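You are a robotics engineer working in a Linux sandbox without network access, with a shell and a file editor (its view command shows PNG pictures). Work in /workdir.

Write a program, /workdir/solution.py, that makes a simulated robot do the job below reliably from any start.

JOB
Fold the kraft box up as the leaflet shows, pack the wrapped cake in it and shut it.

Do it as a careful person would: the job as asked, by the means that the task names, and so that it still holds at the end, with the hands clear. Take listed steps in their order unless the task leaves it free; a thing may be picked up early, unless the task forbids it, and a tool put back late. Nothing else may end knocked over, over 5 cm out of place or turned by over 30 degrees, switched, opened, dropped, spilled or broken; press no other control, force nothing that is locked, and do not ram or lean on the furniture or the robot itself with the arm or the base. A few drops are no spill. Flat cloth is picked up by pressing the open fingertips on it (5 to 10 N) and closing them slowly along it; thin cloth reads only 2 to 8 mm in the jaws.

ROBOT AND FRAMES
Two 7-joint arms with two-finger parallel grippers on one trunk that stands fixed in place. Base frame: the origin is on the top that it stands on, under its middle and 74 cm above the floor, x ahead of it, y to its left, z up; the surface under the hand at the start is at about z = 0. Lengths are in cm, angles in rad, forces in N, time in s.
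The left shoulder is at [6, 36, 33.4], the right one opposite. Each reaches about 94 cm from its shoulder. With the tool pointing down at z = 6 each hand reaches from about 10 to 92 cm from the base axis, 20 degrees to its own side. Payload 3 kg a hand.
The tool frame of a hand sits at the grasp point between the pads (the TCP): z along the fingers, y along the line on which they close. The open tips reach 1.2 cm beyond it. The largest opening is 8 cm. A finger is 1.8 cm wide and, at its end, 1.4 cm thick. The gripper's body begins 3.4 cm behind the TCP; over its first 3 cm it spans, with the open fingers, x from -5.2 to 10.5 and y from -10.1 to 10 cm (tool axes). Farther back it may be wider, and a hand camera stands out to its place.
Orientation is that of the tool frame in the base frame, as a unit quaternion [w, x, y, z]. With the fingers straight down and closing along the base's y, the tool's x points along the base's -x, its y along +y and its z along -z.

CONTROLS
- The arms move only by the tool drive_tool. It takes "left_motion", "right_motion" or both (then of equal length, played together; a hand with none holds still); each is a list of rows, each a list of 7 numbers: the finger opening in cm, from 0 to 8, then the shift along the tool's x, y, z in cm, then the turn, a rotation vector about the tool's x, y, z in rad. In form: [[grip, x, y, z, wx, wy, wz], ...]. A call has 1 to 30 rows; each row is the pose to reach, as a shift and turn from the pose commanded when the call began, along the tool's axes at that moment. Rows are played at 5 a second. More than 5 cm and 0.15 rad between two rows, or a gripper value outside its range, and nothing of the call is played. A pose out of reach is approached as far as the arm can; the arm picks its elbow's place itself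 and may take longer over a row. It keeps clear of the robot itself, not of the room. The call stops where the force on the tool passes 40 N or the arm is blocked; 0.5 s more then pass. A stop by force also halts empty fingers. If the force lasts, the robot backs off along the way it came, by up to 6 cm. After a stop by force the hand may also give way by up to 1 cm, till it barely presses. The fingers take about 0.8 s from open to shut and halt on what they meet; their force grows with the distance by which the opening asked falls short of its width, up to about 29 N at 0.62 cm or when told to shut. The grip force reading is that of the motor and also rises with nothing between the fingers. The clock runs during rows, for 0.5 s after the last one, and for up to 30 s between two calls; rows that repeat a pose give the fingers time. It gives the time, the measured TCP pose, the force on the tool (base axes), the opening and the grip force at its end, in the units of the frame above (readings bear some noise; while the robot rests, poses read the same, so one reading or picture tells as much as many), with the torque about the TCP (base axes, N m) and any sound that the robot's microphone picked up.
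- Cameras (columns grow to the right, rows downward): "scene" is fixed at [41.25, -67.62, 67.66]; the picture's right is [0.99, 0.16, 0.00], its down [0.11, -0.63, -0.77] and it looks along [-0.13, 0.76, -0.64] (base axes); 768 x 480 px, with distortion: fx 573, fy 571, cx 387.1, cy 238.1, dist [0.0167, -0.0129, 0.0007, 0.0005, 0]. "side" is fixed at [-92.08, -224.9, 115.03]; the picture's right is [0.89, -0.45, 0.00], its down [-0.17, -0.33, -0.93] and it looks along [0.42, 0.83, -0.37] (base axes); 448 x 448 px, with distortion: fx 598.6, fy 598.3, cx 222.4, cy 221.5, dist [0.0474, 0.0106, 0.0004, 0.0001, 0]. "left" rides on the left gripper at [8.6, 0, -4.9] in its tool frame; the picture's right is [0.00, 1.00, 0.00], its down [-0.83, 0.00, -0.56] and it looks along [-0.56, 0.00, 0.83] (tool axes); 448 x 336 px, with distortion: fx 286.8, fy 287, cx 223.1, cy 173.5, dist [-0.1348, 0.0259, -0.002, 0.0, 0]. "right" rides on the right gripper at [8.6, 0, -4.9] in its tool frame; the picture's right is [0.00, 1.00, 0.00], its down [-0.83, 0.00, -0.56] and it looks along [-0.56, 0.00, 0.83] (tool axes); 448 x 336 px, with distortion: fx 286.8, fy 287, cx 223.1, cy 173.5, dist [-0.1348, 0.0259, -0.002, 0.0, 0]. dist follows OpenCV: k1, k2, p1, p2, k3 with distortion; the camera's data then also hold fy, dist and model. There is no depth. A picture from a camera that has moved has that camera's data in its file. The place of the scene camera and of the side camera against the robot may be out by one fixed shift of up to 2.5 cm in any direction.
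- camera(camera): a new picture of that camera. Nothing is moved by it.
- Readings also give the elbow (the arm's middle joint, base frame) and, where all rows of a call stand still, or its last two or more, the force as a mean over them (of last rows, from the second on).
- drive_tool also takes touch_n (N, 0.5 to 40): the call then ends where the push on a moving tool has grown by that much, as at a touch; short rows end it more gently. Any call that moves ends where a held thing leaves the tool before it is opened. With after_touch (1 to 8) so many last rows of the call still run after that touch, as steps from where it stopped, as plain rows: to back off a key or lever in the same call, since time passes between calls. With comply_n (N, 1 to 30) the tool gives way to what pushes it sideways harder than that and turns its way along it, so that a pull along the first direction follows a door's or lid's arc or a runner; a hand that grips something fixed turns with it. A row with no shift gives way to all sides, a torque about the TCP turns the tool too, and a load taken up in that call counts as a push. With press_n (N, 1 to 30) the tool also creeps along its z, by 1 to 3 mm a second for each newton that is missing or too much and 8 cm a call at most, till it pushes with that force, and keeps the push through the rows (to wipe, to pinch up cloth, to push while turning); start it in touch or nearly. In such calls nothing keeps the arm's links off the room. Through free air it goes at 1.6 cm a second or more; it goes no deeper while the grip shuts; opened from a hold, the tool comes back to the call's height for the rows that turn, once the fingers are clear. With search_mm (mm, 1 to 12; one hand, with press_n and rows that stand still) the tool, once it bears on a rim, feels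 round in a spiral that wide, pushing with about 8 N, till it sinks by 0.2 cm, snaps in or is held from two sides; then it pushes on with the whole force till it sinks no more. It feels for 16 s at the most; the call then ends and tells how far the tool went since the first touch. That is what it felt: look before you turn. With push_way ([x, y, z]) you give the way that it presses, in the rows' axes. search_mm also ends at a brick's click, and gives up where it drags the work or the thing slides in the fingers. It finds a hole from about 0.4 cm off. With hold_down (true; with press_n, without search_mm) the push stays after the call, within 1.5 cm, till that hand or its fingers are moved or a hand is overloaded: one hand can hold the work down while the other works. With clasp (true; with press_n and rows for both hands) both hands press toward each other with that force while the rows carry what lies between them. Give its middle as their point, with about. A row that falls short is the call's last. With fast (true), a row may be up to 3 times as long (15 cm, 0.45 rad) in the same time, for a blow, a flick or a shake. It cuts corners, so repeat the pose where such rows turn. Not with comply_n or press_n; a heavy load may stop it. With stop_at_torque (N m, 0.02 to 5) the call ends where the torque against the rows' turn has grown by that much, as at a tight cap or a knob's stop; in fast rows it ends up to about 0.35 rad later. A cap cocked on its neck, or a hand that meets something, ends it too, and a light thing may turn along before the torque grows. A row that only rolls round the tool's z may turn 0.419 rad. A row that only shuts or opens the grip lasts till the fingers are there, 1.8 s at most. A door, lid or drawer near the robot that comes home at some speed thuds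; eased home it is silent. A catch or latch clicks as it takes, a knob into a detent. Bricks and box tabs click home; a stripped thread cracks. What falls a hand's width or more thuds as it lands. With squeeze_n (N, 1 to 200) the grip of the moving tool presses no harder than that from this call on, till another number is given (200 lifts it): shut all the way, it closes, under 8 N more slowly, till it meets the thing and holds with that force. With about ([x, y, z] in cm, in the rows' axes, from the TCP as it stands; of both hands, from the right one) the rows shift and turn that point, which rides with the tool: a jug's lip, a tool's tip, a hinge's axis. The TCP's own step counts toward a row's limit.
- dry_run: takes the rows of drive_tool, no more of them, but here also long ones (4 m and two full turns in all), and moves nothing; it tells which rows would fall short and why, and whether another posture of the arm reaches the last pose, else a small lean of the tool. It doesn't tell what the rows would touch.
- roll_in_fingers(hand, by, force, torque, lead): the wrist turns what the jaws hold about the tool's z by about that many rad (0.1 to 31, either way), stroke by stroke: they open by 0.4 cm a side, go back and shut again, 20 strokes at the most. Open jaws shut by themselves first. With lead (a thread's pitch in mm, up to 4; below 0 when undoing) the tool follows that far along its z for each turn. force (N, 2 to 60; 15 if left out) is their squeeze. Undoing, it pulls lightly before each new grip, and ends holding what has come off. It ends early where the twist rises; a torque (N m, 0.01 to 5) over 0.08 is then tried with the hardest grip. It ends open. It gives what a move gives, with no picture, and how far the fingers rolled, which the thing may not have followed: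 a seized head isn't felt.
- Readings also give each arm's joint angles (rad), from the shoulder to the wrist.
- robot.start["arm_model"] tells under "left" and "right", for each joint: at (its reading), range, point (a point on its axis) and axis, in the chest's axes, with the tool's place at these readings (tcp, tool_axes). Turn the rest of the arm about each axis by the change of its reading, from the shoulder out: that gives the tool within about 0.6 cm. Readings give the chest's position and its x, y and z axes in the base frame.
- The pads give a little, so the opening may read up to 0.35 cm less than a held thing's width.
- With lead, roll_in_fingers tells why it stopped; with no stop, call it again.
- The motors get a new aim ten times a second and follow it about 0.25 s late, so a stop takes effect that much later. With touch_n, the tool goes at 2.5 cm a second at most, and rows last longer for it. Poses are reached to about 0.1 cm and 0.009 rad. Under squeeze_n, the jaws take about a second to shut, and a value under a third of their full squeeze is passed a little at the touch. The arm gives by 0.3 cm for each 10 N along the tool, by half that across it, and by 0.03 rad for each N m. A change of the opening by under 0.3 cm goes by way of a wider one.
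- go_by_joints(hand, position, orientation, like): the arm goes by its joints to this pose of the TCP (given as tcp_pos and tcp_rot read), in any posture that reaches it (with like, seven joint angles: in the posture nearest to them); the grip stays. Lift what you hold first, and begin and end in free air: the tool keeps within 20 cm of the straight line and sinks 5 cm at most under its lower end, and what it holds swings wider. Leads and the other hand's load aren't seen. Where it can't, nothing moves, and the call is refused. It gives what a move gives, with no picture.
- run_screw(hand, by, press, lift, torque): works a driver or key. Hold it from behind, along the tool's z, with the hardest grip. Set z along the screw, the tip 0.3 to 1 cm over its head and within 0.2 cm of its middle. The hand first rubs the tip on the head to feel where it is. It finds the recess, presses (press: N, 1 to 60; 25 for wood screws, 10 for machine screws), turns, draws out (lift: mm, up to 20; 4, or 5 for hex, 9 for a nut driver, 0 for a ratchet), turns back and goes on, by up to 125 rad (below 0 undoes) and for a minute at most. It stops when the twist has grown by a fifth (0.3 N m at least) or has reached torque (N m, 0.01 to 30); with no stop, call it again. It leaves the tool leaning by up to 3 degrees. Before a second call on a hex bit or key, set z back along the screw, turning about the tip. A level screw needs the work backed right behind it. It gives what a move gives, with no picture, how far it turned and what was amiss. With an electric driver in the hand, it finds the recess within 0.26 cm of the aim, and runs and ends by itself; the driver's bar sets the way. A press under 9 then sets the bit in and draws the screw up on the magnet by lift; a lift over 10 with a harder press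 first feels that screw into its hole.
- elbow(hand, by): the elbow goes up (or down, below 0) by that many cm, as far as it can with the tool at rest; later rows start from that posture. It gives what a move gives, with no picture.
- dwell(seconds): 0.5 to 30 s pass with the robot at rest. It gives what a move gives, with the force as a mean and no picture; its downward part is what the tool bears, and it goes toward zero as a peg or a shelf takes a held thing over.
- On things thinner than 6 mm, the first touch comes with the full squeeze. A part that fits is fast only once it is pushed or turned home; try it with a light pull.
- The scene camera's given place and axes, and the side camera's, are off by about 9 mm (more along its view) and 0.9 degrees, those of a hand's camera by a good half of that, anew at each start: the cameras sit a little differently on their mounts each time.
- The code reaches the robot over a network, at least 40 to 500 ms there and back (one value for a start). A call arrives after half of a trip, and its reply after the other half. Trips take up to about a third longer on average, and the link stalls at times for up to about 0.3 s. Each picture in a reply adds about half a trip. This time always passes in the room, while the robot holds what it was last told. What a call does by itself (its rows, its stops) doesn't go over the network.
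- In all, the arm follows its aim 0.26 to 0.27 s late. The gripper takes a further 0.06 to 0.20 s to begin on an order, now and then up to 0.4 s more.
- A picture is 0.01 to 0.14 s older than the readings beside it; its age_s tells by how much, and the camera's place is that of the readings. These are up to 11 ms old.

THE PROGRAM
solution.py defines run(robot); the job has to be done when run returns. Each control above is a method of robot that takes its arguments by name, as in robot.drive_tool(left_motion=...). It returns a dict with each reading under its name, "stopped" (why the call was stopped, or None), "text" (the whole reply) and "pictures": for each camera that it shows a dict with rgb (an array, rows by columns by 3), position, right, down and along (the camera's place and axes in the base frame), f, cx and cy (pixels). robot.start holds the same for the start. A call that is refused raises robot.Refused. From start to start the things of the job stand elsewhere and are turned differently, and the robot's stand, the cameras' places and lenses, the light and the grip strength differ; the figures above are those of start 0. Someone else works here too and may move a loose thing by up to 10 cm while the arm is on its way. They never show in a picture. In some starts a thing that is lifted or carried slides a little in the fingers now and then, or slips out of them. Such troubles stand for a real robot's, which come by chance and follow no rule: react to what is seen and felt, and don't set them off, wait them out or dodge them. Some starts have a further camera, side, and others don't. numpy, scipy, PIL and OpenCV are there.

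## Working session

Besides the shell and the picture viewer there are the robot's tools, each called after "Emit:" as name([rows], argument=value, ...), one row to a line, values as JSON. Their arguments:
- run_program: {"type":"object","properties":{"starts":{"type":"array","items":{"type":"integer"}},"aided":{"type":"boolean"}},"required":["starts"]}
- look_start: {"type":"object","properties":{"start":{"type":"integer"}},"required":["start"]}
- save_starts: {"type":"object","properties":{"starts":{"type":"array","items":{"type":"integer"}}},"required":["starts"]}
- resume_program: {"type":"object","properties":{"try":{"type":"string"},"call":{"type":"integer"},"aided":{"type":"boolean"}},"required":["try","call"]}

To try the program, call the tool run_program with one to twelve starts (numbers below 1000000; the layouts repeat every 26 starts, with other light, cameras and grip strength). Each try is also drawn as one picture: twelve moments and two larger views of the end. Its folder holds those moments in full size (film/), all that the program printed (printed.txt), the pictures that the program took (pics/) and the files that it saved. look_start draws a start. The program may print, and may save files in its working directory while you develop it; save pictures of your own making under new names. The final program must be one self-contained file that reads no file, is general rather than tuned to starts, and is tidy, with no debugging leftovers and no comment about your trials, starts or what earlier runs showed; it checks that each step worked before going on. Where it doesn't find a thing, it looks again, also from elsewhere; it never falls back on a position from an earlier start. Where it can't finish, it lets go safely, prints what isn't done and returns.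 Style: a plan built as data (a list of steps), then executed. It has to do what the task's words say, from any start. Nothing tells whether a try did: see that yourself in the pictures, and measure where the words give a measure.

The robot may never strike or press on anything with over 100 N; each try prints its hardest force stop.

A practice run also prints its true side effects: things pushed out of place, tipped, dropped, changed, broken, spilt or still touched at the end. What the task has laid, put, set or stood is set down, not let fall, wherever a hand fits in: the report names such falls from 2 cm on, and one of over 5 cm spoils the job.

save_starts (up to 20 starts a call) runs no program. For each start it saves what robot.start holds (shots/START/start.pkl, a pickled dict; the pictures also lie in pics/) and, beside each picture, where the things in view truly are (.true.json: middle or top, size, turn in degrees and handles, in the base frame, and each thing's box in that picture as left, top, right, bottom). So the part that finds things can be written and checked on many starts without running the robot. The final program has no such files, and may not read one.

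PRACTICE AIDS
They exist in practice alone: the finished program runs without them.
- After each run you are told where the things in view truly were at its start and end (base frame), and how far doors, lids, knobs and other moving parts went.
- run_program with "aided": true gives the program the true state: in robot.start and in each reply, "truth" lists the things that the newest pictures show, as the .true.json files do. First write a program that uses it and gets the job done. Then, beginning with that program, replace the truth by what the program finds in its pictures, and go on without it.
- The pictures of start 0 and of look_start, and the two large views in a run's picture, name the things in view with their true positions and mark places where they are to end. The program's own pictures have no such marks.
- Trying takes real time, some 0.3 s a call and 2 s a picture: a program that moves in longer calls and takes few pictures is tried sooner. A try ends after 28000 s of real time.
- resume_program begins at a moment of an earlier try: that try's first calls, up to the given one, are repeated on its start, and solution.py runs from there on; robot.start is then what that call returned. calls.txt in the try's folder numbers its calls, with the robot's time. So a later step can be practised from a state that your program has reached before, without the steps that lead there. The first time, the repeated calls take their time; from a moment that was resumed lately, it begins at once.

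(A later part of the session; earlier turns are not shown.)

```bash
cd /workdir && ls && wc -l src/*.py
```

```text
chain.py
ck_174.pkl
diag.py
e1.py
e2.py
e3.py
e4.py
e5.py
e6.py
f1.txt
f2.txt
feas.py
feas1.py
feas2.py
geo.py
kin.py
last.sh
lay.pkl
lay.py
lib0.py
lib1.py
mk.py
mk2.py
pics
pl.py
q1.py
q2.py
q3.py
q4.py
q5.py
q6.py
q7.py
runs
shots
show.sh
solution.py
src
src_old8
start0
summ.py
t1.py
t2.py
t3.py
t_a.py
t_b.py
t_c.py
t_d.py
vis.py
  148 src/a_geo.py
  112 src/b_arm.py
  290 src/c_ops.py
  178 src/d_plan.py
   94 src/e_rig.py
  247 src/g_run.py
   57 src/x_dev.py
 1126 total
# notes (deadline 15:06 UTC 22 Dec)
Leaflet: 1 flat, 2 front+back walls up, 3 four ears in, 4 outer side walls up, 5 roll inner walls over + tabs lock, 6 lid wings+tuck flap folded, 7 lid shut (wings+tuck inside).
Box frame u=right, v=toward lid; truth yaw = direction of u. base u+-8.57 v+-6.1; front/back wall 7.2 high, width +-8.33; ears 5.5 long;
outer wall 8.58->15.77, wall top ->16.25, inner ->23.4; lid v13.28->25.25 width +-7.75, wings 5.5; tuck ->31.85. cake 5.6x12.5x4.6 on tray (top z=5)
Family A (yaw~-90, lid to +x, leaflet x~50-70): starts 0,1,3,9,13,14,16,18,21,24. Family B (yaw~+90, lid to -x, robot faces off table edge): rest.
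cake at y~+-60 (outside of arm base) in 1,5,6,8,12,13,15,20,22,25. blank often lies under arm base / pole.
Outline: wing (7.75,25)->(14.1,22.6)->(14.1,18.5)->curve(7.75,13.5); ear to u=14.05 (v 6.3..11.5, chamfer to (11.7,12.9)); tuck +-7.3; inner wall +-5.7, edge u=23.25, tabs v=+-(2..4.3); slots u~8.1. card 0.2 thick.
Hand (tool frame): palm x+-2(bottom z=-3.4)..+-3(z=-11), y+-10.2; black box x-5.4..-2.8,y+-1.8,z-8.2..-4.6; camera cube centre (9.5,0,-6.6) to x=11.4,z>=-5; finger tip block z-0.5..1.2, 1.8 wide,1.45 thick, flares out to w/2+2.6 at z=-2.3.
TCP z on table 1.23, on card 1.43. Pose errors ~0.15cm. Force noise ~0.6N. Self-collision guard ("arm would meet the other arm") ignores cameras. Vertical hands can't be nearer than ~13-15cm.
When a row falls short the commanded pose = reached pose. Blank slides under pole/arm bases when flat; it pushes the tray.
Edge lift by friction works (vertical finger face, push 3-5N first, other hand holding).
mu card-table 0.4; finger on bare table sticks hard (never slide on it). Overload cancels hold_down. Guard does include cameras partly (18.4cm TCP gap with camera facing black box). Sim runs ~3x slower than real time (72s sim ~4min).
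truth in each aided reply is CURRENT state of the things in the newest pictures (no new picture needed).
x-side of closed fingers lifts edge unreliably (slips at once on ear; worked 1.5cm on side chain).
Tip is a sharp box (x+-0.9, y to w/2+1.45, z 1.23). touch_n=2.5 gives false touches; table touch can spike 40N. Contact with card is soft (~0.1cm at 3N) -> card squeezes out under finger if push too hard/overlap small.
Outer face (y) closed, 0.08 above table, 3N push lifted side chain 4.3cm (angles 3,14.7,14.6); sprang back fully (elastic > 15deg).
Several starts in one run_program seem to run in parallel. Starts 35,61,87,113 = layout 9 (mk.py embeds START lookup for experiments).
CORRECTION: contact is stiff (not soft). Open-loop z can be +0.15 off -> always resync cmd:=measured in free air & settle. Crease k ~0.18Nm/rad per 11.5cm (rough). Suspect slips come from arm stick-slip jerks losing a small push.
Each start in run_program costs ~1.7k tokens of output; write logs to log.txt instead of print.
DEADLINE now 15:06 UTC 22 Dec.
WORKS: edge lift, closed fingers x-face vertical, TCP z 1.27-1.31 (settled on measured), over-push 0.35cm (~7N), arc about hinge -> wing carried to 68deg on its end face.
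Crease: 68.5->32.2 rest; 89.2->43.3; 29.7->10; i.e. rest ~0.536*(peak-8.4); no recovery with time. Chain (side flap) lift works w/ outer face over-push .25, lost at ~53deg total when radius too large. Wing pinch across width fails.
```

```bash
cd /workdir && cat src/a_geo.py src/b_arm.py
```

```text
import re
from functools import partial
from itertools import groupby, product

import cv2
import numpy as np
from scipy import ndimage, optimize, sparse
from scipy.sparse.csgraph import dijkstra
from scipy.spatial import cKDTree
from scipy.spatial.transform import Rotation

rad, norm = np.radians, np.linalg.norm
EU, EV, UP = np.eye(3)
SIDE = {'left': 1, 'right': -1}
OTHER = {'left': 'right', 'right': 'left'}


class Failed(Exception):
    """A step did not do what it should."""


# ---------------------------------------------------------------- geometry

def vec(*x):
    return np.array(x, float)


def unit(v):
    return v / np.maximum(norm(v, axis=-1, keepdims=True), 1e-9)


def dot(a, b):
    return (a * b).sum(-1, keepdims=True)


def cos(degrees):
    return np.cos(rad(degrees))


def sin(degrees):
    return np.sin(rad(degrees))


def wrap(angle):
    return (angle + np.pi) % (2 * np.pi) - np.pi


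def turn(rotvec):
    return Rotation.from_rotvec(rotvec).as_matrix()


def rotvec(R):
    return Rotation.from_matrix(R).as_rotvec()


def yawed(yaw):
    c, s, o = np.cos(yaw), np.sin(yaw), np.zeros_like(yaw)
    return np.stack([c, -s, o, s, c, o, o, o, o + 1], -1).reshape(np.shape(yaw) + (3, 3))


def tool(z, x):
    """Tool axes with the fingers along z and the camera on the side of x."""
    z = unit(np.asarray(z, float))
    x = unit(x - z * (x @ z))
    return np.c_[x, np.cross(z, x), z]


def placed(place, points):
    """Points of a thing that stands at place (x, y, yaw), in the base frame; place may be an array."""
    return points @ np.swapaxes(yawed(place[..., 2]), -1, -2) + (place * [1, 1, 0])[..., None, :]


def posed(place, p, R):
    """A tool pose given in the frame of a thing at place, in the base frame."""
    Z = yawed(place[..., 2])
    return Z @ p + place * [1, 1, 0], Z @ R


def around(corners, step):
    """Points along a closed outline, at most step apart."""
    corners = np.asarray(corners, float)
    return np.concatenate([np.linspace(a, b, int(np.ceil(norm(b - a) / step)), endpoint=False)
                           for a, b in zip(corners, np.roll(corners, -1, 0))])


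def rect(u0, u1, v0, v1):
    return [(u0, v0), (u1, v0), (u1, v1), (u0, v1)]


# ---------------------------------------------------------------- the card
# Box frame: the middle of the base, u to the right, v toward the lid, z up.

CARD = 0.2
HALF_U, HALF_V, WALL = 8.58, 6.1, 7.18
EAR_U, TOP, INNER = 8.33, 0.48, 7.0
LID_V, LID, WING_U, WING, TUCK = HALF_V + WALL, 11.97, 7.75, 6.35, 6.6
TRAY, CAKE, LEAFLET = vec(13, 19, 1.2), vec(5.6, 12.5, 5.0), vec(42, 19.3, 26.5)
CAKE_GRIP = 4.15


def cut_panels():
    """Each panel of the flat blank: its parent, a point on its crease, its way out, its outline."""
    tuck_v, top_u = LID_V + LID, HALF_U + WALL
    panels = {
        'base': (None, None, None, rect(-HALF_U, HALF_U, -HALF_V, HALF_V)),
        'front': ('base', -HALF_V * EV, -EV, rect(-EAR_U, EAR_U, -LID_V, -HALF_V)),
        'back': ('base', HALF_V * EV, EV, rect(-EAR_U, EAR_U, HALF_V, LID_V)),
        'lid': ('back', LID_V * EV, EV, rect(-WING_U, WING_U, LID_V, tuck_v)),
        'tuck': ('lid', tuck_v * EV, EV, rect(-7.3, 7.3, tuck_v, tuck_v + TUCK))}
    ear = [(EAR_U, 6.3), (14, 6.3), (14, 11.5), (11.7, 12.9), (EAR_U, 13.1)]
    wing = [(WING_U, 13.5), (11.5, 15.2), (14.1, 18.5), (14.1, 22.6), (WING_U, 25)]
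    for s in (1, -1):
        for name, parent, crease, outline in (
                ('front ear', 'front', EAR_U, [(u, -v) for u, v in ear]),
                ('back ear', 'back', EAR_U, ear),
                ('wing', 'lid', WING_U, wing),
                ('outer', 'base', HALF_U, rect(HALF_U, top_u, -HALF_V, HALF_V)),
                ('top', ('outer', s), top_u, rect(top_u, top_u + TOP, -HALF_V, HALF_V)),
                ('inner', ('top', s), top_u + TOP, rect(top_u + TOP, top_u + TOP + INNER, -5.7, 5.7))):
            panels[name, s] = (parent, s * crease * EU, s * EU, [(s * u, v) for u, v in outline])
    return panels


PANELS = cut_panels()


def hinged(angles):
    """Turn and shift of every panel from its flat place, for crease angles in degrees."""
    frames = {}
    for name, (parent, crease, way, _) in PANELS.items():
        R, t = np.eye(3), CARD / 2 * UP
        if parent:
            R, t = frames[parent]
            bend = turn(np.cross(way, UP) * rad(angles.get(name, 0)))
            R, t = R @ bend, t + R @ (crease - bend @ crease)
        frames[name] = R, t
    return frames


def folded(angles):
    """Corners of every panel in the box frame."""
    return {name: np.pad(PANELS[name][3], ((0, 0), (0, 1))) @ R.T + t for name, (R, t) in hinged(angles).items()}


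def card_points(*states):
    """Points along the card's edges, in all of the given states of its creases."""
    points = np.concatenate([around(c, 2.5) for angles in states for c in folded(angles).values()])
    return points[np.unique(np.round(points / 2.0), axis=0, return_index=True)[1]]


# ---------------------------------------------------------------- the arms

HAND = np.array(
    [(0, 0, 0, 1.6), (0, 0, -2.6, 2.4)]
    + [(0, y, z, 3.0) for y in (-7.4, -3.7, 0, 3.7, 7.4) for z in (-6.2, -9)]
    + [(-3.6, 0, -6.6, 2.4), (5, 0, -8, 1.9), (7.4, 0, -7.3, 1.9), (9.7, 0, -6.6, 2.1)]
    + [(0, 0, z, 4.6) for z in (-14, -18, -22, -25)])
RADII = np.r_[HAND[:, 3], 4.8, 5.2, 5, 5, 5, 6.5, 6.5, 6.5, 7, 6.5, 6.5]
SWAY = np.r_[0.5 + 0 * HAND[:, 3], 0.5, 0.5, 0.5, 0.8, 1, 1.5, 1.5, 2, 2, 1.5, 1]
LOWEST, HIGHEST = vec(-2.8, -1.65, -2.8, 0.75, -2.75, -0.5, -3.54), vec(2.8, 1.65, 2.8, 3.03, 2.75, 3, 1.97)
LEVER = vec(10, 10, 10, 30, 10, 15, 15)
LINKS = np.array([(0, 0, 0), (0, 0, 0), (0, 0, 31.6), (8.25, 0, 0), (-8.25, 0, 38.4), (0, 0, 0), (-8.8, 0, 10.7)])


def shoulder(hand):
    return vec(6, 36 * SIDE[hand], 33.4)


def cover(hand, p, R, elbow, wrist, fore, y6):
    """Centres of the spheres that cover an arm; fore runs along the forearm and y6 along the wrist's hinge."""
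    S, mid = shoulder(hand), wrist - 22 * fore
    links = [(p - 20.7 * R[..., 2] + wrist) / 2, wrist, wrist - 8 * y6, wrist - 7.5 * y6 - 6 * fore, wrist - 7 * y6 - 12 * fore,
             mid, (2 * mid + elbow) / 3, (mid + 2 * elbow) / 3, elbow, (2 * elbow + S) / 3, (elbow + 2 * S) / 3]
    return np.concatenate([p[..., None, :] + HAND[:, :3] @ np.swapaxes(R, -1, -2), np.stack(links, -2)], -2)


def forward(hand, q):
    """Tool poses and covering spheres for rows of joint angles."""
    p, R, joints = shoulder(hand), np.eye(3), []
    for i, link in enumerate(LINKS):
        p = p + R @ link
        R = R @ turn(q[:, i:i + 1] * (EV if i % 2 else -SIDE[hand] * UP))
        joints.append((p, R))
    p = p + 10 * R[..., 2]
    return p, R, cover(hand, p, R, joints[3][0], joints[4][0], joints[4][1][..., 2], joints[4][1][..., 1])


def spun(v, axis, angle):
    along = dot(v, axis) * axis
    return along + np.cos(angle) * (v - along) + np.sin(angle) * np.cross(axis, v)


def spare_reach(q):
    """How far joint angles are from the ends of their ranges, roughly in cm at the tool."""
    return np.minimum((q - LOWEST) * LEVER, (HIGHEST - q) * LEVER).min(-1)


def posture(hand, p, R, twist=0):
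    """The elbow-up posture for tool poses, with the wrist swung by twist about the tool: joint angles, spare reach, spheres."""
    s, S, x, z = SIDE[hand], shoulder(hand), R[..., 0], R[..., 2]
    a, b = np.hypot(31.6, 8.25), np.hypot(38.4, 8.25)
    lead_a, lead_b = np.arctan2(8.25, 31.6), np.arctan2(8.25, 38.4)
    flange = p - 20.7 * z
    offset = ahead = unit(np.cross(z, np.cross(UP, flange - S)))
    aside = np.cross(ahead, z)
    for last in (False, False, False, True):
        offset = spun(offset, z, twist) if last else offset
        wrist = flange - 8.8 * offset
        d = wrist - S
        out, D = unit(d * [1, 1, 0]), np.clip(norm(d, axis=-1, keepdims=True), 8, 71.5)
        q2 = np.arctan2(dot(d, out), d[..., 2:]) - np.arccos((a * a + D * D - b * b) / (2 * a * D)) - lead_a
        q4 = np.pi + lead_a + lead_b - np.arccos((a * a + b * b - D * D) / (2 * a * b))
        fore = out * np.sin(q2 + q4) + UP * np.cos(q2 + q4)
        if not last:
            u, v = dot(fore, ahead), dot(fore, aside)
            offset = unit(v * aside + ahead * (u + (0.3 - np.minimum(u, 0)) * np.maximum(1 - (v / 0.4) ** 2, 0)))
    line, y6 = unit(d), np.cross(offset, z)
    level = dot(fore, line) * dot(line, y6)
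    u, v = dot(fore, y6) - level, dot(np.cross(line, fore), y6)
    share = -level / np.maximum(np.hypot(u, v), 1e-9)
    swing = np.arctan2(v, u) - np.copysign(np.arccos(np.clip(share, -1, 1)), v)
    fore, y4, upper, bent = (spun(w, line, swing) for w in (
        fore, np.cross(UP, out), *(out * np.sin(k) + UP * np.cos(k) for k in (q2, q2 + lead_a))))
    y2 = unit(np.cross(UP, upper + 1e-6 * out))
    y2 = y2 * np.copysign(1, dot(y2, y4))
    q = np.concatenate([
        s * np.arctan2(y2[..., :1], y2[..., 1:2]), np.arctan2(dot(upper, np.cross(y2, UP)), upper[..., 2:]),
        -s * np.arctan2(dot(y4, np.cross(upper, y2)), dot(y4, y2)), q4,
        -s * np.arctan2(dot(y6, np.cross(fore, y4)), dot(y6, y4)), np.arctan2(dot(fore, offset), dot(fore, z)),
        wrap(-s * np.arctan2(dot(x, y6), -dot(x, offset)) + 0.785) - 0.785], -1)
    spare = np.minimum.reduce([spare_reach(q), 10 * (1 - abs(swing[..., 0])), 20 * (0.97 - abs(share[..., 0]))])
    return q, spare, cover(hand, p, R, S + a * bent, wrist, fore, y6)


def arm_gap(P, Q, radii=RADII):
    """Least gap between two arms' spheres."""
    d = (P * P).sum(-1)[..., :, None] + (Q * Q).sum(-1)[..., None, :] - 2 * P @ np.swapaxes(Q, -1, -2)
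    return (np.sqrt(np.maximum(d, 0)) - radii[:, None] - radii).min((-1, -2))


def body_gap(P, own=0):
    """Distance of points to the robot's mast and its arms' columns, but for the column on side own."""
    x, y, z = P[..., 0], P[..., 1], P[..., 2]
    d = np.minimum(np.maximum(np.hypot(np.maximum(x, np.minimum(0, x + 8)), y) - 5.5, z - 11),
                   np.hypot((x + 0.4 * np.maximum(z - 8, 0)) * 0.93, y) - 3.3)
    for s in (1, -1):
        d = np.minimum(d, np.maximum(np.hypot(np.maximum(x - 6, np.minimum(0, x + 1)), y - 36 * s) - 9.3, z - 14))
        if s != own:
            r = np.hypot(x - 6, y - 36 * s)
            d = np.minimum(d, np.minimum(np.maximum(r - 7.5, z - 33), np.hypot(r, z - 33.4) - 14.8))
    return d


def block_gap(P, place, size, sloped=False):
    """Distance of points to a block on the table; a sloped one leans back along its y."""
    X = (P - place * [1, 1, 0]) @ yawed(place[2])
    u, v, w = abs(X[..., 0]) - size[0] / 2, abs(X[..., 1]) - size[1] / 2, X[..., 2] - size[2]
    d = np.sqrt(np.maximum(u, 0) ** 2 + np.maximum(v, 0) ** 2 + np.maximum(w, 0) ** 2)
    d = d + np.minimum(np.maximum(np.maximum(u, v), w), 0)
    return np.maximum(d, 0.46 * X[..., 2] - 0.89 * (X[..., 1] + size[1] / 2)) if sloped else d
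```

```bash
cd /workdir && cat src/c_ops.py
```

```text
# ---------------------------------------------------------------- the folds, as data
# A fold is a list of moves in the box frame. A move is (kind, paths, options); paths gives each of the
# roles 'work' and 'hold' its waypoints (position, axes, opening).

TIP, FINGER_X, FINGER_Y = 1.23, 0.9, 1.45
BOTH = 1, -1
PINCHES = {'front': [(0, 0, 1), (0, 0, -1), (1, 30, 1), (-1, 30, 1)],
           'tuck': [(0, 0, 1), (0, 0, -1), (1, 25, 1), (-1, 25, 1), (1, 25, -1), (-1, 25, -1)]}
PRESSES = [(u, v, yaw) for u, v in ((0, 0), (0, 19), (0, -9.5)) for yaw in (0, 90, 180, 270)]


def move(kind, options=None, **paths):
    return kind, {role: p if isinstance(p, list) else [p] for role, p in paths.items()}, options or {}


def pause(seconds):
    return move('wait', dict(seconds=seconds))


def fold(moves, states, after, grasp=None, ground=()):
    """states: the crease angles that the card passes through; ground: points that need the table under them."""
    return dict(moves=moves, states=states, after=after, grasp=grasp,
                ground=np.array([(u, v, 0) for u, v in [*rect(-6, 6, -4, 4), *ground]], float))


def rest(angle):
    """The angle that a crease springs back to."""
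    return round(0.62 * (angle - 10))


def shifted(way, by, opening=None):
    return way[0] + by, way[1], way[2] if opening is None else opening


def backed(way, by, opening=None):
    return shifted(way, -by * way[1][:, 2], opening)


def on_panel(angles, name, point, z, x, opening=0):
    """A waypoint that is fixed to a panel; point, z and x are given as the blank lies flat."""
    R, t = hinged(angles)[name]
    return R @ point + t, R @ tool(z, x), opening


def chain(back, pitch, heading):
    """Crease angles from the slopes of the back wall, the lid and the tuck flap."""
    return {'back': back, 'lid': pitch - back, 'tuck': heading - pitch}


def while_held(state, flap):
    if flap == 'front':
        return {'front': 90}
    if state.get('back', 0) < 30:
        return chain(0, 0, 68)
    return chain(85 if any(state.get(('outer', s), 0) > 80 for s in BOTH) else 90, 3, 68)


def pinch_way(angles, flap, end, lean, flip):
    """The jaws on a raised flap: at its middle, or toward one end and leaning away over it."""
    _, crease, way, _ = PANELS[flap]
    depth, off = (5.8 if end else 5.1, 5.5) if flap == 'front' else (5.1 if end else 4.7, 4.3)
    along = (end or 1) * EU
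    return on_panel(angles, flap, crease + depth * way + end * off * EU, -sin(lean) * along - cos(lean) * way, flip * along)


def press_way(u, v, yaw):
    """An edge of the shut fingers on the flat card."""
    R = tool(-UP, vec(cos(yaw), sin(yaw), 0)) @ turn(rad(15) * EU)
    return vec(u, v, CARD) - R @ vec(0, FINGER_Y, TIP), R, 0


def grasp_way(state, grasp):
    return press_way(*grasp) if grasp in PRESSES else pinch_way(while_held(state, grasp[0]), *grasp)


def hand_gap(way, points):
    """Gap between the body of a hand and raised points of the card."""
    centres, points = way[0] + HAND[2:, :3] @ way[1].T, points[points[:, 2] > 1]
    return (cKDTree(points).query(centres)[0] - HAND[2:, 3]).min()


def rolled(way, side, angle, pivot):
    """A waypoint that rides on the box as its one side is lifted about a line pivot cm toward the other."""
    R, at = turn(-side * rad(angle) * EV), -side * pivot * EU
    return at + R @ (way[0] - at), R @ way[1], way[2]


def nose_on(angles, name, along, flip):
    """Gives the waypoints that put the side of the shut fingers behind a flap, r cm from its crease."""
    parent, crease, way, _ = PANELS[name]
    Rp, tp = hinged(angles)[parent]

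    def nose(angle, r, lean=22, lift=0.0):
        R = tool(-sin(lean) * way - cos(lean) * UP, flip * way)
        corner = (r * cos(angle) + 0.1 * sin(angle)) * way + (r * sin(angle) - 0.1 * cos(angle) + lift) * UP
        return Rp @ (crease + along + corner - R @ vec(-flip * FINGER_X, 0, TIP)) + tp, Rp @ R, 0

    return nose


def jaws_at(way, flip, point, across, lean, opening):
    """Jaws that close along way and lean out along it; point lies on the line of their tips, across cm beyond its middle."""
    z, y = -sin(lean) * way - cos(lean) * UP, cos(lean) * way - sin(lean) * UP
    return point - TIP * z - across * y, tool(z, flip * np.cross(way, UP)), opening


def astride(way, flip, near, far):
    """Jaws that have one fingertip on each of two points."""
    lean = np.degrees(np.arctan2(near[2] - far[2], (far - near) @ way))
    return jaws_at(way, flip, (near + far) / 2, 0, lean, norm(far - near))


def leave(nose, angle):
    return move('go', work=[nose(a, 4.5) for a in np.linspace(angle - 20, angle / 2 - 15, 4)] + [nose(angle / 2 - 5, 11, 10)])


def lift_flap(state, name, along, flip, hold_turn, hold_flip, hold_lean):
    """Hold the blank down; catch the edge of a flap with the side of the fingers and push the flap upright."""
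    _, crease, way, _ = PANELS[name]
    edge, goal = (WALL, 105) if name == 'front' else (TUCK, 112)
    if state.get(name, 0) > 35:
        return None
    nose, away = nose_on({}, name, along * EU, flip), yawed(rad(hold_turn)) @ -way
    R = tool(-sin(hold_lean) * away - cos(hold_lean) * UP, hold_flip * away)
    stay = crease + along * EU - 11.2 * way + CARD * UP - R @ vec(hold_flip * FINGER_X, 0, TIP), R, 3
    catch = [move('enter', work=nose(0, edge + 1.5, lift=10))] if state.get(name, 0) > 10 else [
        move('enter', work=nose(0, edge + 0.6, 0, 7)),
        move('settle', work=[nose(0, edge + 0.5, 0, 0.6), nose(0, edge + 0.4, 0, 0.06)]),
        move('go', dict(step=0.3), work=nose(0, edge - 0.5, 0, 0.06)),
        move('go', work=[nose(a, edge - 0.5, 0, 0.06) for a in np.linspace(7, 42, 6)]),
        move('go', work=nose(0, edge + 1.5, 10, 5))]
    over = [nose(a, np.interp(a, [9, 50, 100], [edge - 0.6, edge - 2, 3.8])) for a in np.linspace(9, goal, goal // 7)]
    moves = [move('enter', hold=shifted(stay, 7 * UP)), move('press', hold=stay), *catch,
             move('go', work=[nose(9, edge + 1.2), *over]), pause(4), leave(nose, goal), move('go', hold=shifted(stay, 8 * UP))]
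    states = [{**state, name: a} for a in (0, 45, 90, goal)]
    if hand_gap(stay, card_points(*states[1:])) > 0.8:
        return fold(moves, states[:3], {name: rest(goal)}, ground=[(crease + k * way)[:2] for k in (3, -12)])


def raise_walls(state, pinch, along, flip):
    """Fold the front wall flat and hold the base by it; push the lid up to it by the tuck flap, so the back wall folds."""
    grasp, nose = ('tuck', *pinch), nose_on({}, 'front', along * EU, flip)

    def tuck(back, pitch, heading):
        return pinch_way(chain(back, pitch, heading), *grasp)

    def taut(angle):
        return shifted(tuck(angle, angle, 56 + 0.6 * angle), vec(0, 0.7, 0.5 * sin(angle)))

    over = [(b, max(b - 136, -12), 62) for b in (60, 75, 90, 105, 120, 130, 138)]
    moves = [
        move('enter', work=nose(30, WALL + 0.8, 3, 7)),
        move('go', work=[nose(30, WALL + 0.8, 3), *(nose(a, 5, max(3, (a - 84) / 3)) for a in np.linspace(60, 150, 10))]),
        move('bear', dict(force=13), work=[]),
        move('go', dict(step=2.5), hold=[taut(a) for a in (3, 3, 3, 10, 20, 30, 40, 50, 60, 70)]),
        pause(4),
        move('go', dict(step=4.9), hold=[*map(taut, (60, 50, 40, 30, 20, 12)), tuck(27, 1, 58)]),
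        move('go', dict(step=1), hold=tuck(45, -12, 60)),
        move('go', dict(step=1.5), hold=[tuck(*k) for k in over]),
        pause(5),
        move('go', hold=[tuck(b, 3, 68) for b in (120, 105, 90)]),
        move('lift', work=[]),
        move('go', work=[nose(a, 4.5, (a - 80) / 3) for a in (145, 120, 95, 80)] + [nose(85, 11, 0)])]
    after = {'front': 95, **chain(66, -11, 49), **{('front ear', s): -35 for s in BOTH}}
    states = [state, {**state, 'front': 90, **chain(70, 70, 98)}, {**state, **after}]
    return fold(moves, states, after, grasp, ground=[(0, 6)])


def turn_ear(state, pinch, wall, s, flip):
    """Take an ear between the fingers from above and turn it well past square."""
    name, w = (wall + ' ear', s), 1 if wall == 'back' else -1
    now = state.get(name, 0)

    def fork(angle, opening=0, lift=0):
        point = vec(s * (EAR_U + 4.2), w * (HALF_V + 5.4 + lift), 0)
        return on_panel({wall: 89, name: angle}, name, point, -w * EV, flip * s * EU, opening)

    moves = [
        move('enter', work=fork(now, 5, 8)),
        move('go', work=fork(now, 5)),
        move('pinch', dict(force=10), work=fork(now)),
        move('go', work=[fork(a) for a in np.linspace(now, 140, 10)[1:]]),
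        pause(5),
        move('go', work=[fork(a) for a in (125, 110, 95, 82)] + [fork(82, 2.5)] * 3 + [fork(82, 2.5, 6)])]
    if now < 65:
        return fold(moves, [{**state, **while_held(state, 'tuck')}], {name: 81}, ('tuck', *pinch))


def roll_side(state, pinch, s, flip):
    """Tip the box to get under a side's three panels, curl them over the ears and squeeze the inner wall home."""
    def at(u, z):
        return vec(s * u, 0, z)

    def inner(outer, heading, r):
        mid = (outer + heading) / 2
        return at(HALF_U + WALL * cos(outer) + TOP * cos(mid) + r * cos(heading) + 0.1 * sin(heading),
                  0.1 + WALL * sin(outer) + TOP * sin(mid) + r * sin(heading) - 0.1 * cos(heading))

    def vee(outer, heading, r, height):
        return astride(s * EU, flip, inner(outer, heading, r), at(HALF_U + height * cos(outer) + 0.1, 0.1 + height * sin(outer)))

    jaws = partial(jaws_at, s * EU, flip)
    grasp = ('tuck', *pinch)
    stay = pinch_way(chain(90, 22, 75), *grasp)
    lifts = [(8, jaws(at(21, 3.5), 4, 30, 8)), (4, jaws(at(20.6, 5), 4, 30, 8)), (0, jaws(inner(24, 42, 5.2), 4, 28, 8))]
    curl = [jaws(inner(o, h, 5), g / 2, 25, g) for o, h, g in ((36, 62, 8), (48, 84, 7), (60, 108, 6), (72, 132, 5), (82, 155, 4))]
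    again = [jaws(inner(o, h, 5), -3.5 - FINGER_Y, 40, 7) for o, h in ((45, 85), (58, 110), (68, 132))]
    squeeze = [vee(*k) for k in ((76, 152, 4.5, 5.7), (85, 180, 4.3, 5), (89, 210, 4.3, 4), (90, 240, 4.3, 3.3), (90, 258, 4.3, 3.1))]
    home = jaws(at(HALF_U - TOP / 2, 3.2), 0, 0, 0.5)
    moves = [
        move('go', hold=[stay, rolled(stay, s, 10, 11)]),
        move('enter', work=jaws(at(26.5, 9), 4, 30, 8)),
        move('settle', work=jaws(at(24.5, 4.5), 4, 30, 8)),
        move('go', dict(step=1.5), work=[jaws(at(23, 1.6), 4, 30, 8), jaws(at(21.1, 1.6), 4, 30, 8)]),
        move('go', dict(step=1.5), work=[w for _, w in lifts], hold=[rolled(stay, s, a, 11) for a, _ in lifts]),
        *[move('go', dict(step=1.5), work=w) for w in curl],
        pause(2),
        move('go', work=[curl[-2], curl[-3], jaws(at(17, 11), 3.5, 25, 7), jaws(at(19, 16), 3.5, 30, 7),
                         jaws(at(20, 15), -5, 35, 7), jaws(at(19, 10), -5, 40, 7)]),
        *[move('go', dict(step=1.5), work=w) for w in again],
        *[move('go', dict(step=1), work=w) for w in squeeze],
        move('click', work=home),
        move('go', work=[shifted(home, 0, 3), shifted(home, 0, 3), shifted(home, 9 * UP, 3)]),
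        move('go', hold=grasp_way(state, grasp))]
    held = {**state, **while_held(state, 'tuck')}
    shut = {'back': 85, 'lid': -85, 'front': 85, **{(name, s): 90 for name in ('outer', 'top', 'inner', 'front ear', 'back ear')}}
    if state.get(('outer', s), 0) < 80:
        return fold(moves, [held, {**held, ('outer', s): 10}, {**held, ('outer', s): 40, ('top', s): 15}], shut, grasp)


def fold_wing(state, pinch, s, flip):
    """Hold the lid out level by the tuck flap, and push a wing up and well over."""
    held, name = {**state, **while_held(state, 'tuck')}, ('wing', s)
    nose = nose_on(held, name, 19.5 * EV, flip)
    over = [nose(a, np.interp(a, [0, 90], [5, 3.8]), np.interp(a, [30, 90], [45, 25])) for a in np.linspace(-22, 162, 16)]
    moves = [move('enter', work=nose(0, WING + 2.5, 45, 5)), move('go', work=[nose(-15, WING + 1.5, 45), *over]),
             pause(6), leave(nose, 162)]
    if state.get(name, 0) < 85:
        return fold(moves, [held, {**held, name: 90}], {name: 94}, ('tuck', *pinch))


def lower_cake(state, along, flip):
    """Set the cake down in the middle of the box."""
    grip = vec(flip * along, 0.1, CARD + CAKE_GRIP), tool(-UP, flip * EU), 0
    loose = shifted(grip, 0.1 * UP, 6.4)
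    moves = [move('enter', work=shifted(grip, 13 * UP)), move('go', work=shifted(grip, 1.5 * UP)),
             move('touch', dict(force=4), work=shifted(grip, -0.6 * UP)), move('open', work=loose),
             move('go', work=shifted(loose, 11 * UP))]
    return fold(moves, [state], {})


def shut_lid(state, pinch, flip):
    """Raise the lid by the tuck flap; then ride it down between the jaws, which bend the flap in behind the front wall."""
    def out(angle):
        return vec(0, cos(angle), sin(angle))

    def on_lid(pitch, from_end):
        return vec(0, HALF_V, 0.1) + WALL * out(85) + (LID - from_end) * out(pitch) + 0.1 * out(pitch - 90)

    def push(pitch, from_end, lean):
        return jaws_at(EV, flip, on_lid(pitch, from_end), 4, lean, 8)

    def ride(pitch, bend, from_end, down):
        tip = on_lid(pitch, 0) - 0.1 * out(pitch - 90) + down * out(pitch + bend) + 0.1 * out(pitch + bend - 90)
        return astride(EV, flip, tip, on_lid(pitch, from_end))

    grasp = ('tuck', *pinch)
    raised = [pinch_way(chain(85, pitch, 66 + 0.85 * pitch), *grasp) for pitch in range(10, 71, 10)]
    loose = shifted(raised[-1], 0, 4)
    moves = [
        move('go', hold=raised),
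        pause(4),
        move('go', hold=[loose, loose, loose, backed(loose, 5), backed(push(50, 0, 35), 7), backed(push(38, 1.2, 35), 4)]),
        move('go', dict(step=1.5), hold=[push(pitch, 1.2, 35) for pitch in range(38, 111, 9)]),
        move('go', dict(step=1), hold=[ride(*k) for k in ((114, 62, 3.6, 5.2), (118, 80, 4.2, 5.3), (122, 100, 4.6, 5.4), (126, 112, 4.8, 5.4))]),
        pause(2),
        move('go', dict(step=1), hold=[ride(*k) for k in ((133, 112, 4.8, 5.4), (140, 112, 4.8, 5.4), (146, 112, 4.8, 5.3))]),
        move('go', dict(step=1), hold=ride(152, 110, 5.5, 4.1)),
        move('go', dict(step=1), hold=[push(*k) for k in ((158, 6, -6), (165, 5.5, 0), (172, 4, 0))]),
        move('touch', dict(force=8), hold=push(183, 3, 0)),
        pause(5),
        move('go', hold=shifted(push(180, 3, 0), 9 * UP))]
    after = {'lid': 95, 'tuck': 85}
    return fold(moves, [state, {**state, 'lid': -15}, {**state, **after}], after, grasp)


def variants(build, state, *choices):
    return [dict(job, choice=c) for c in product(*choices) if (job := build(state, *c))]
```

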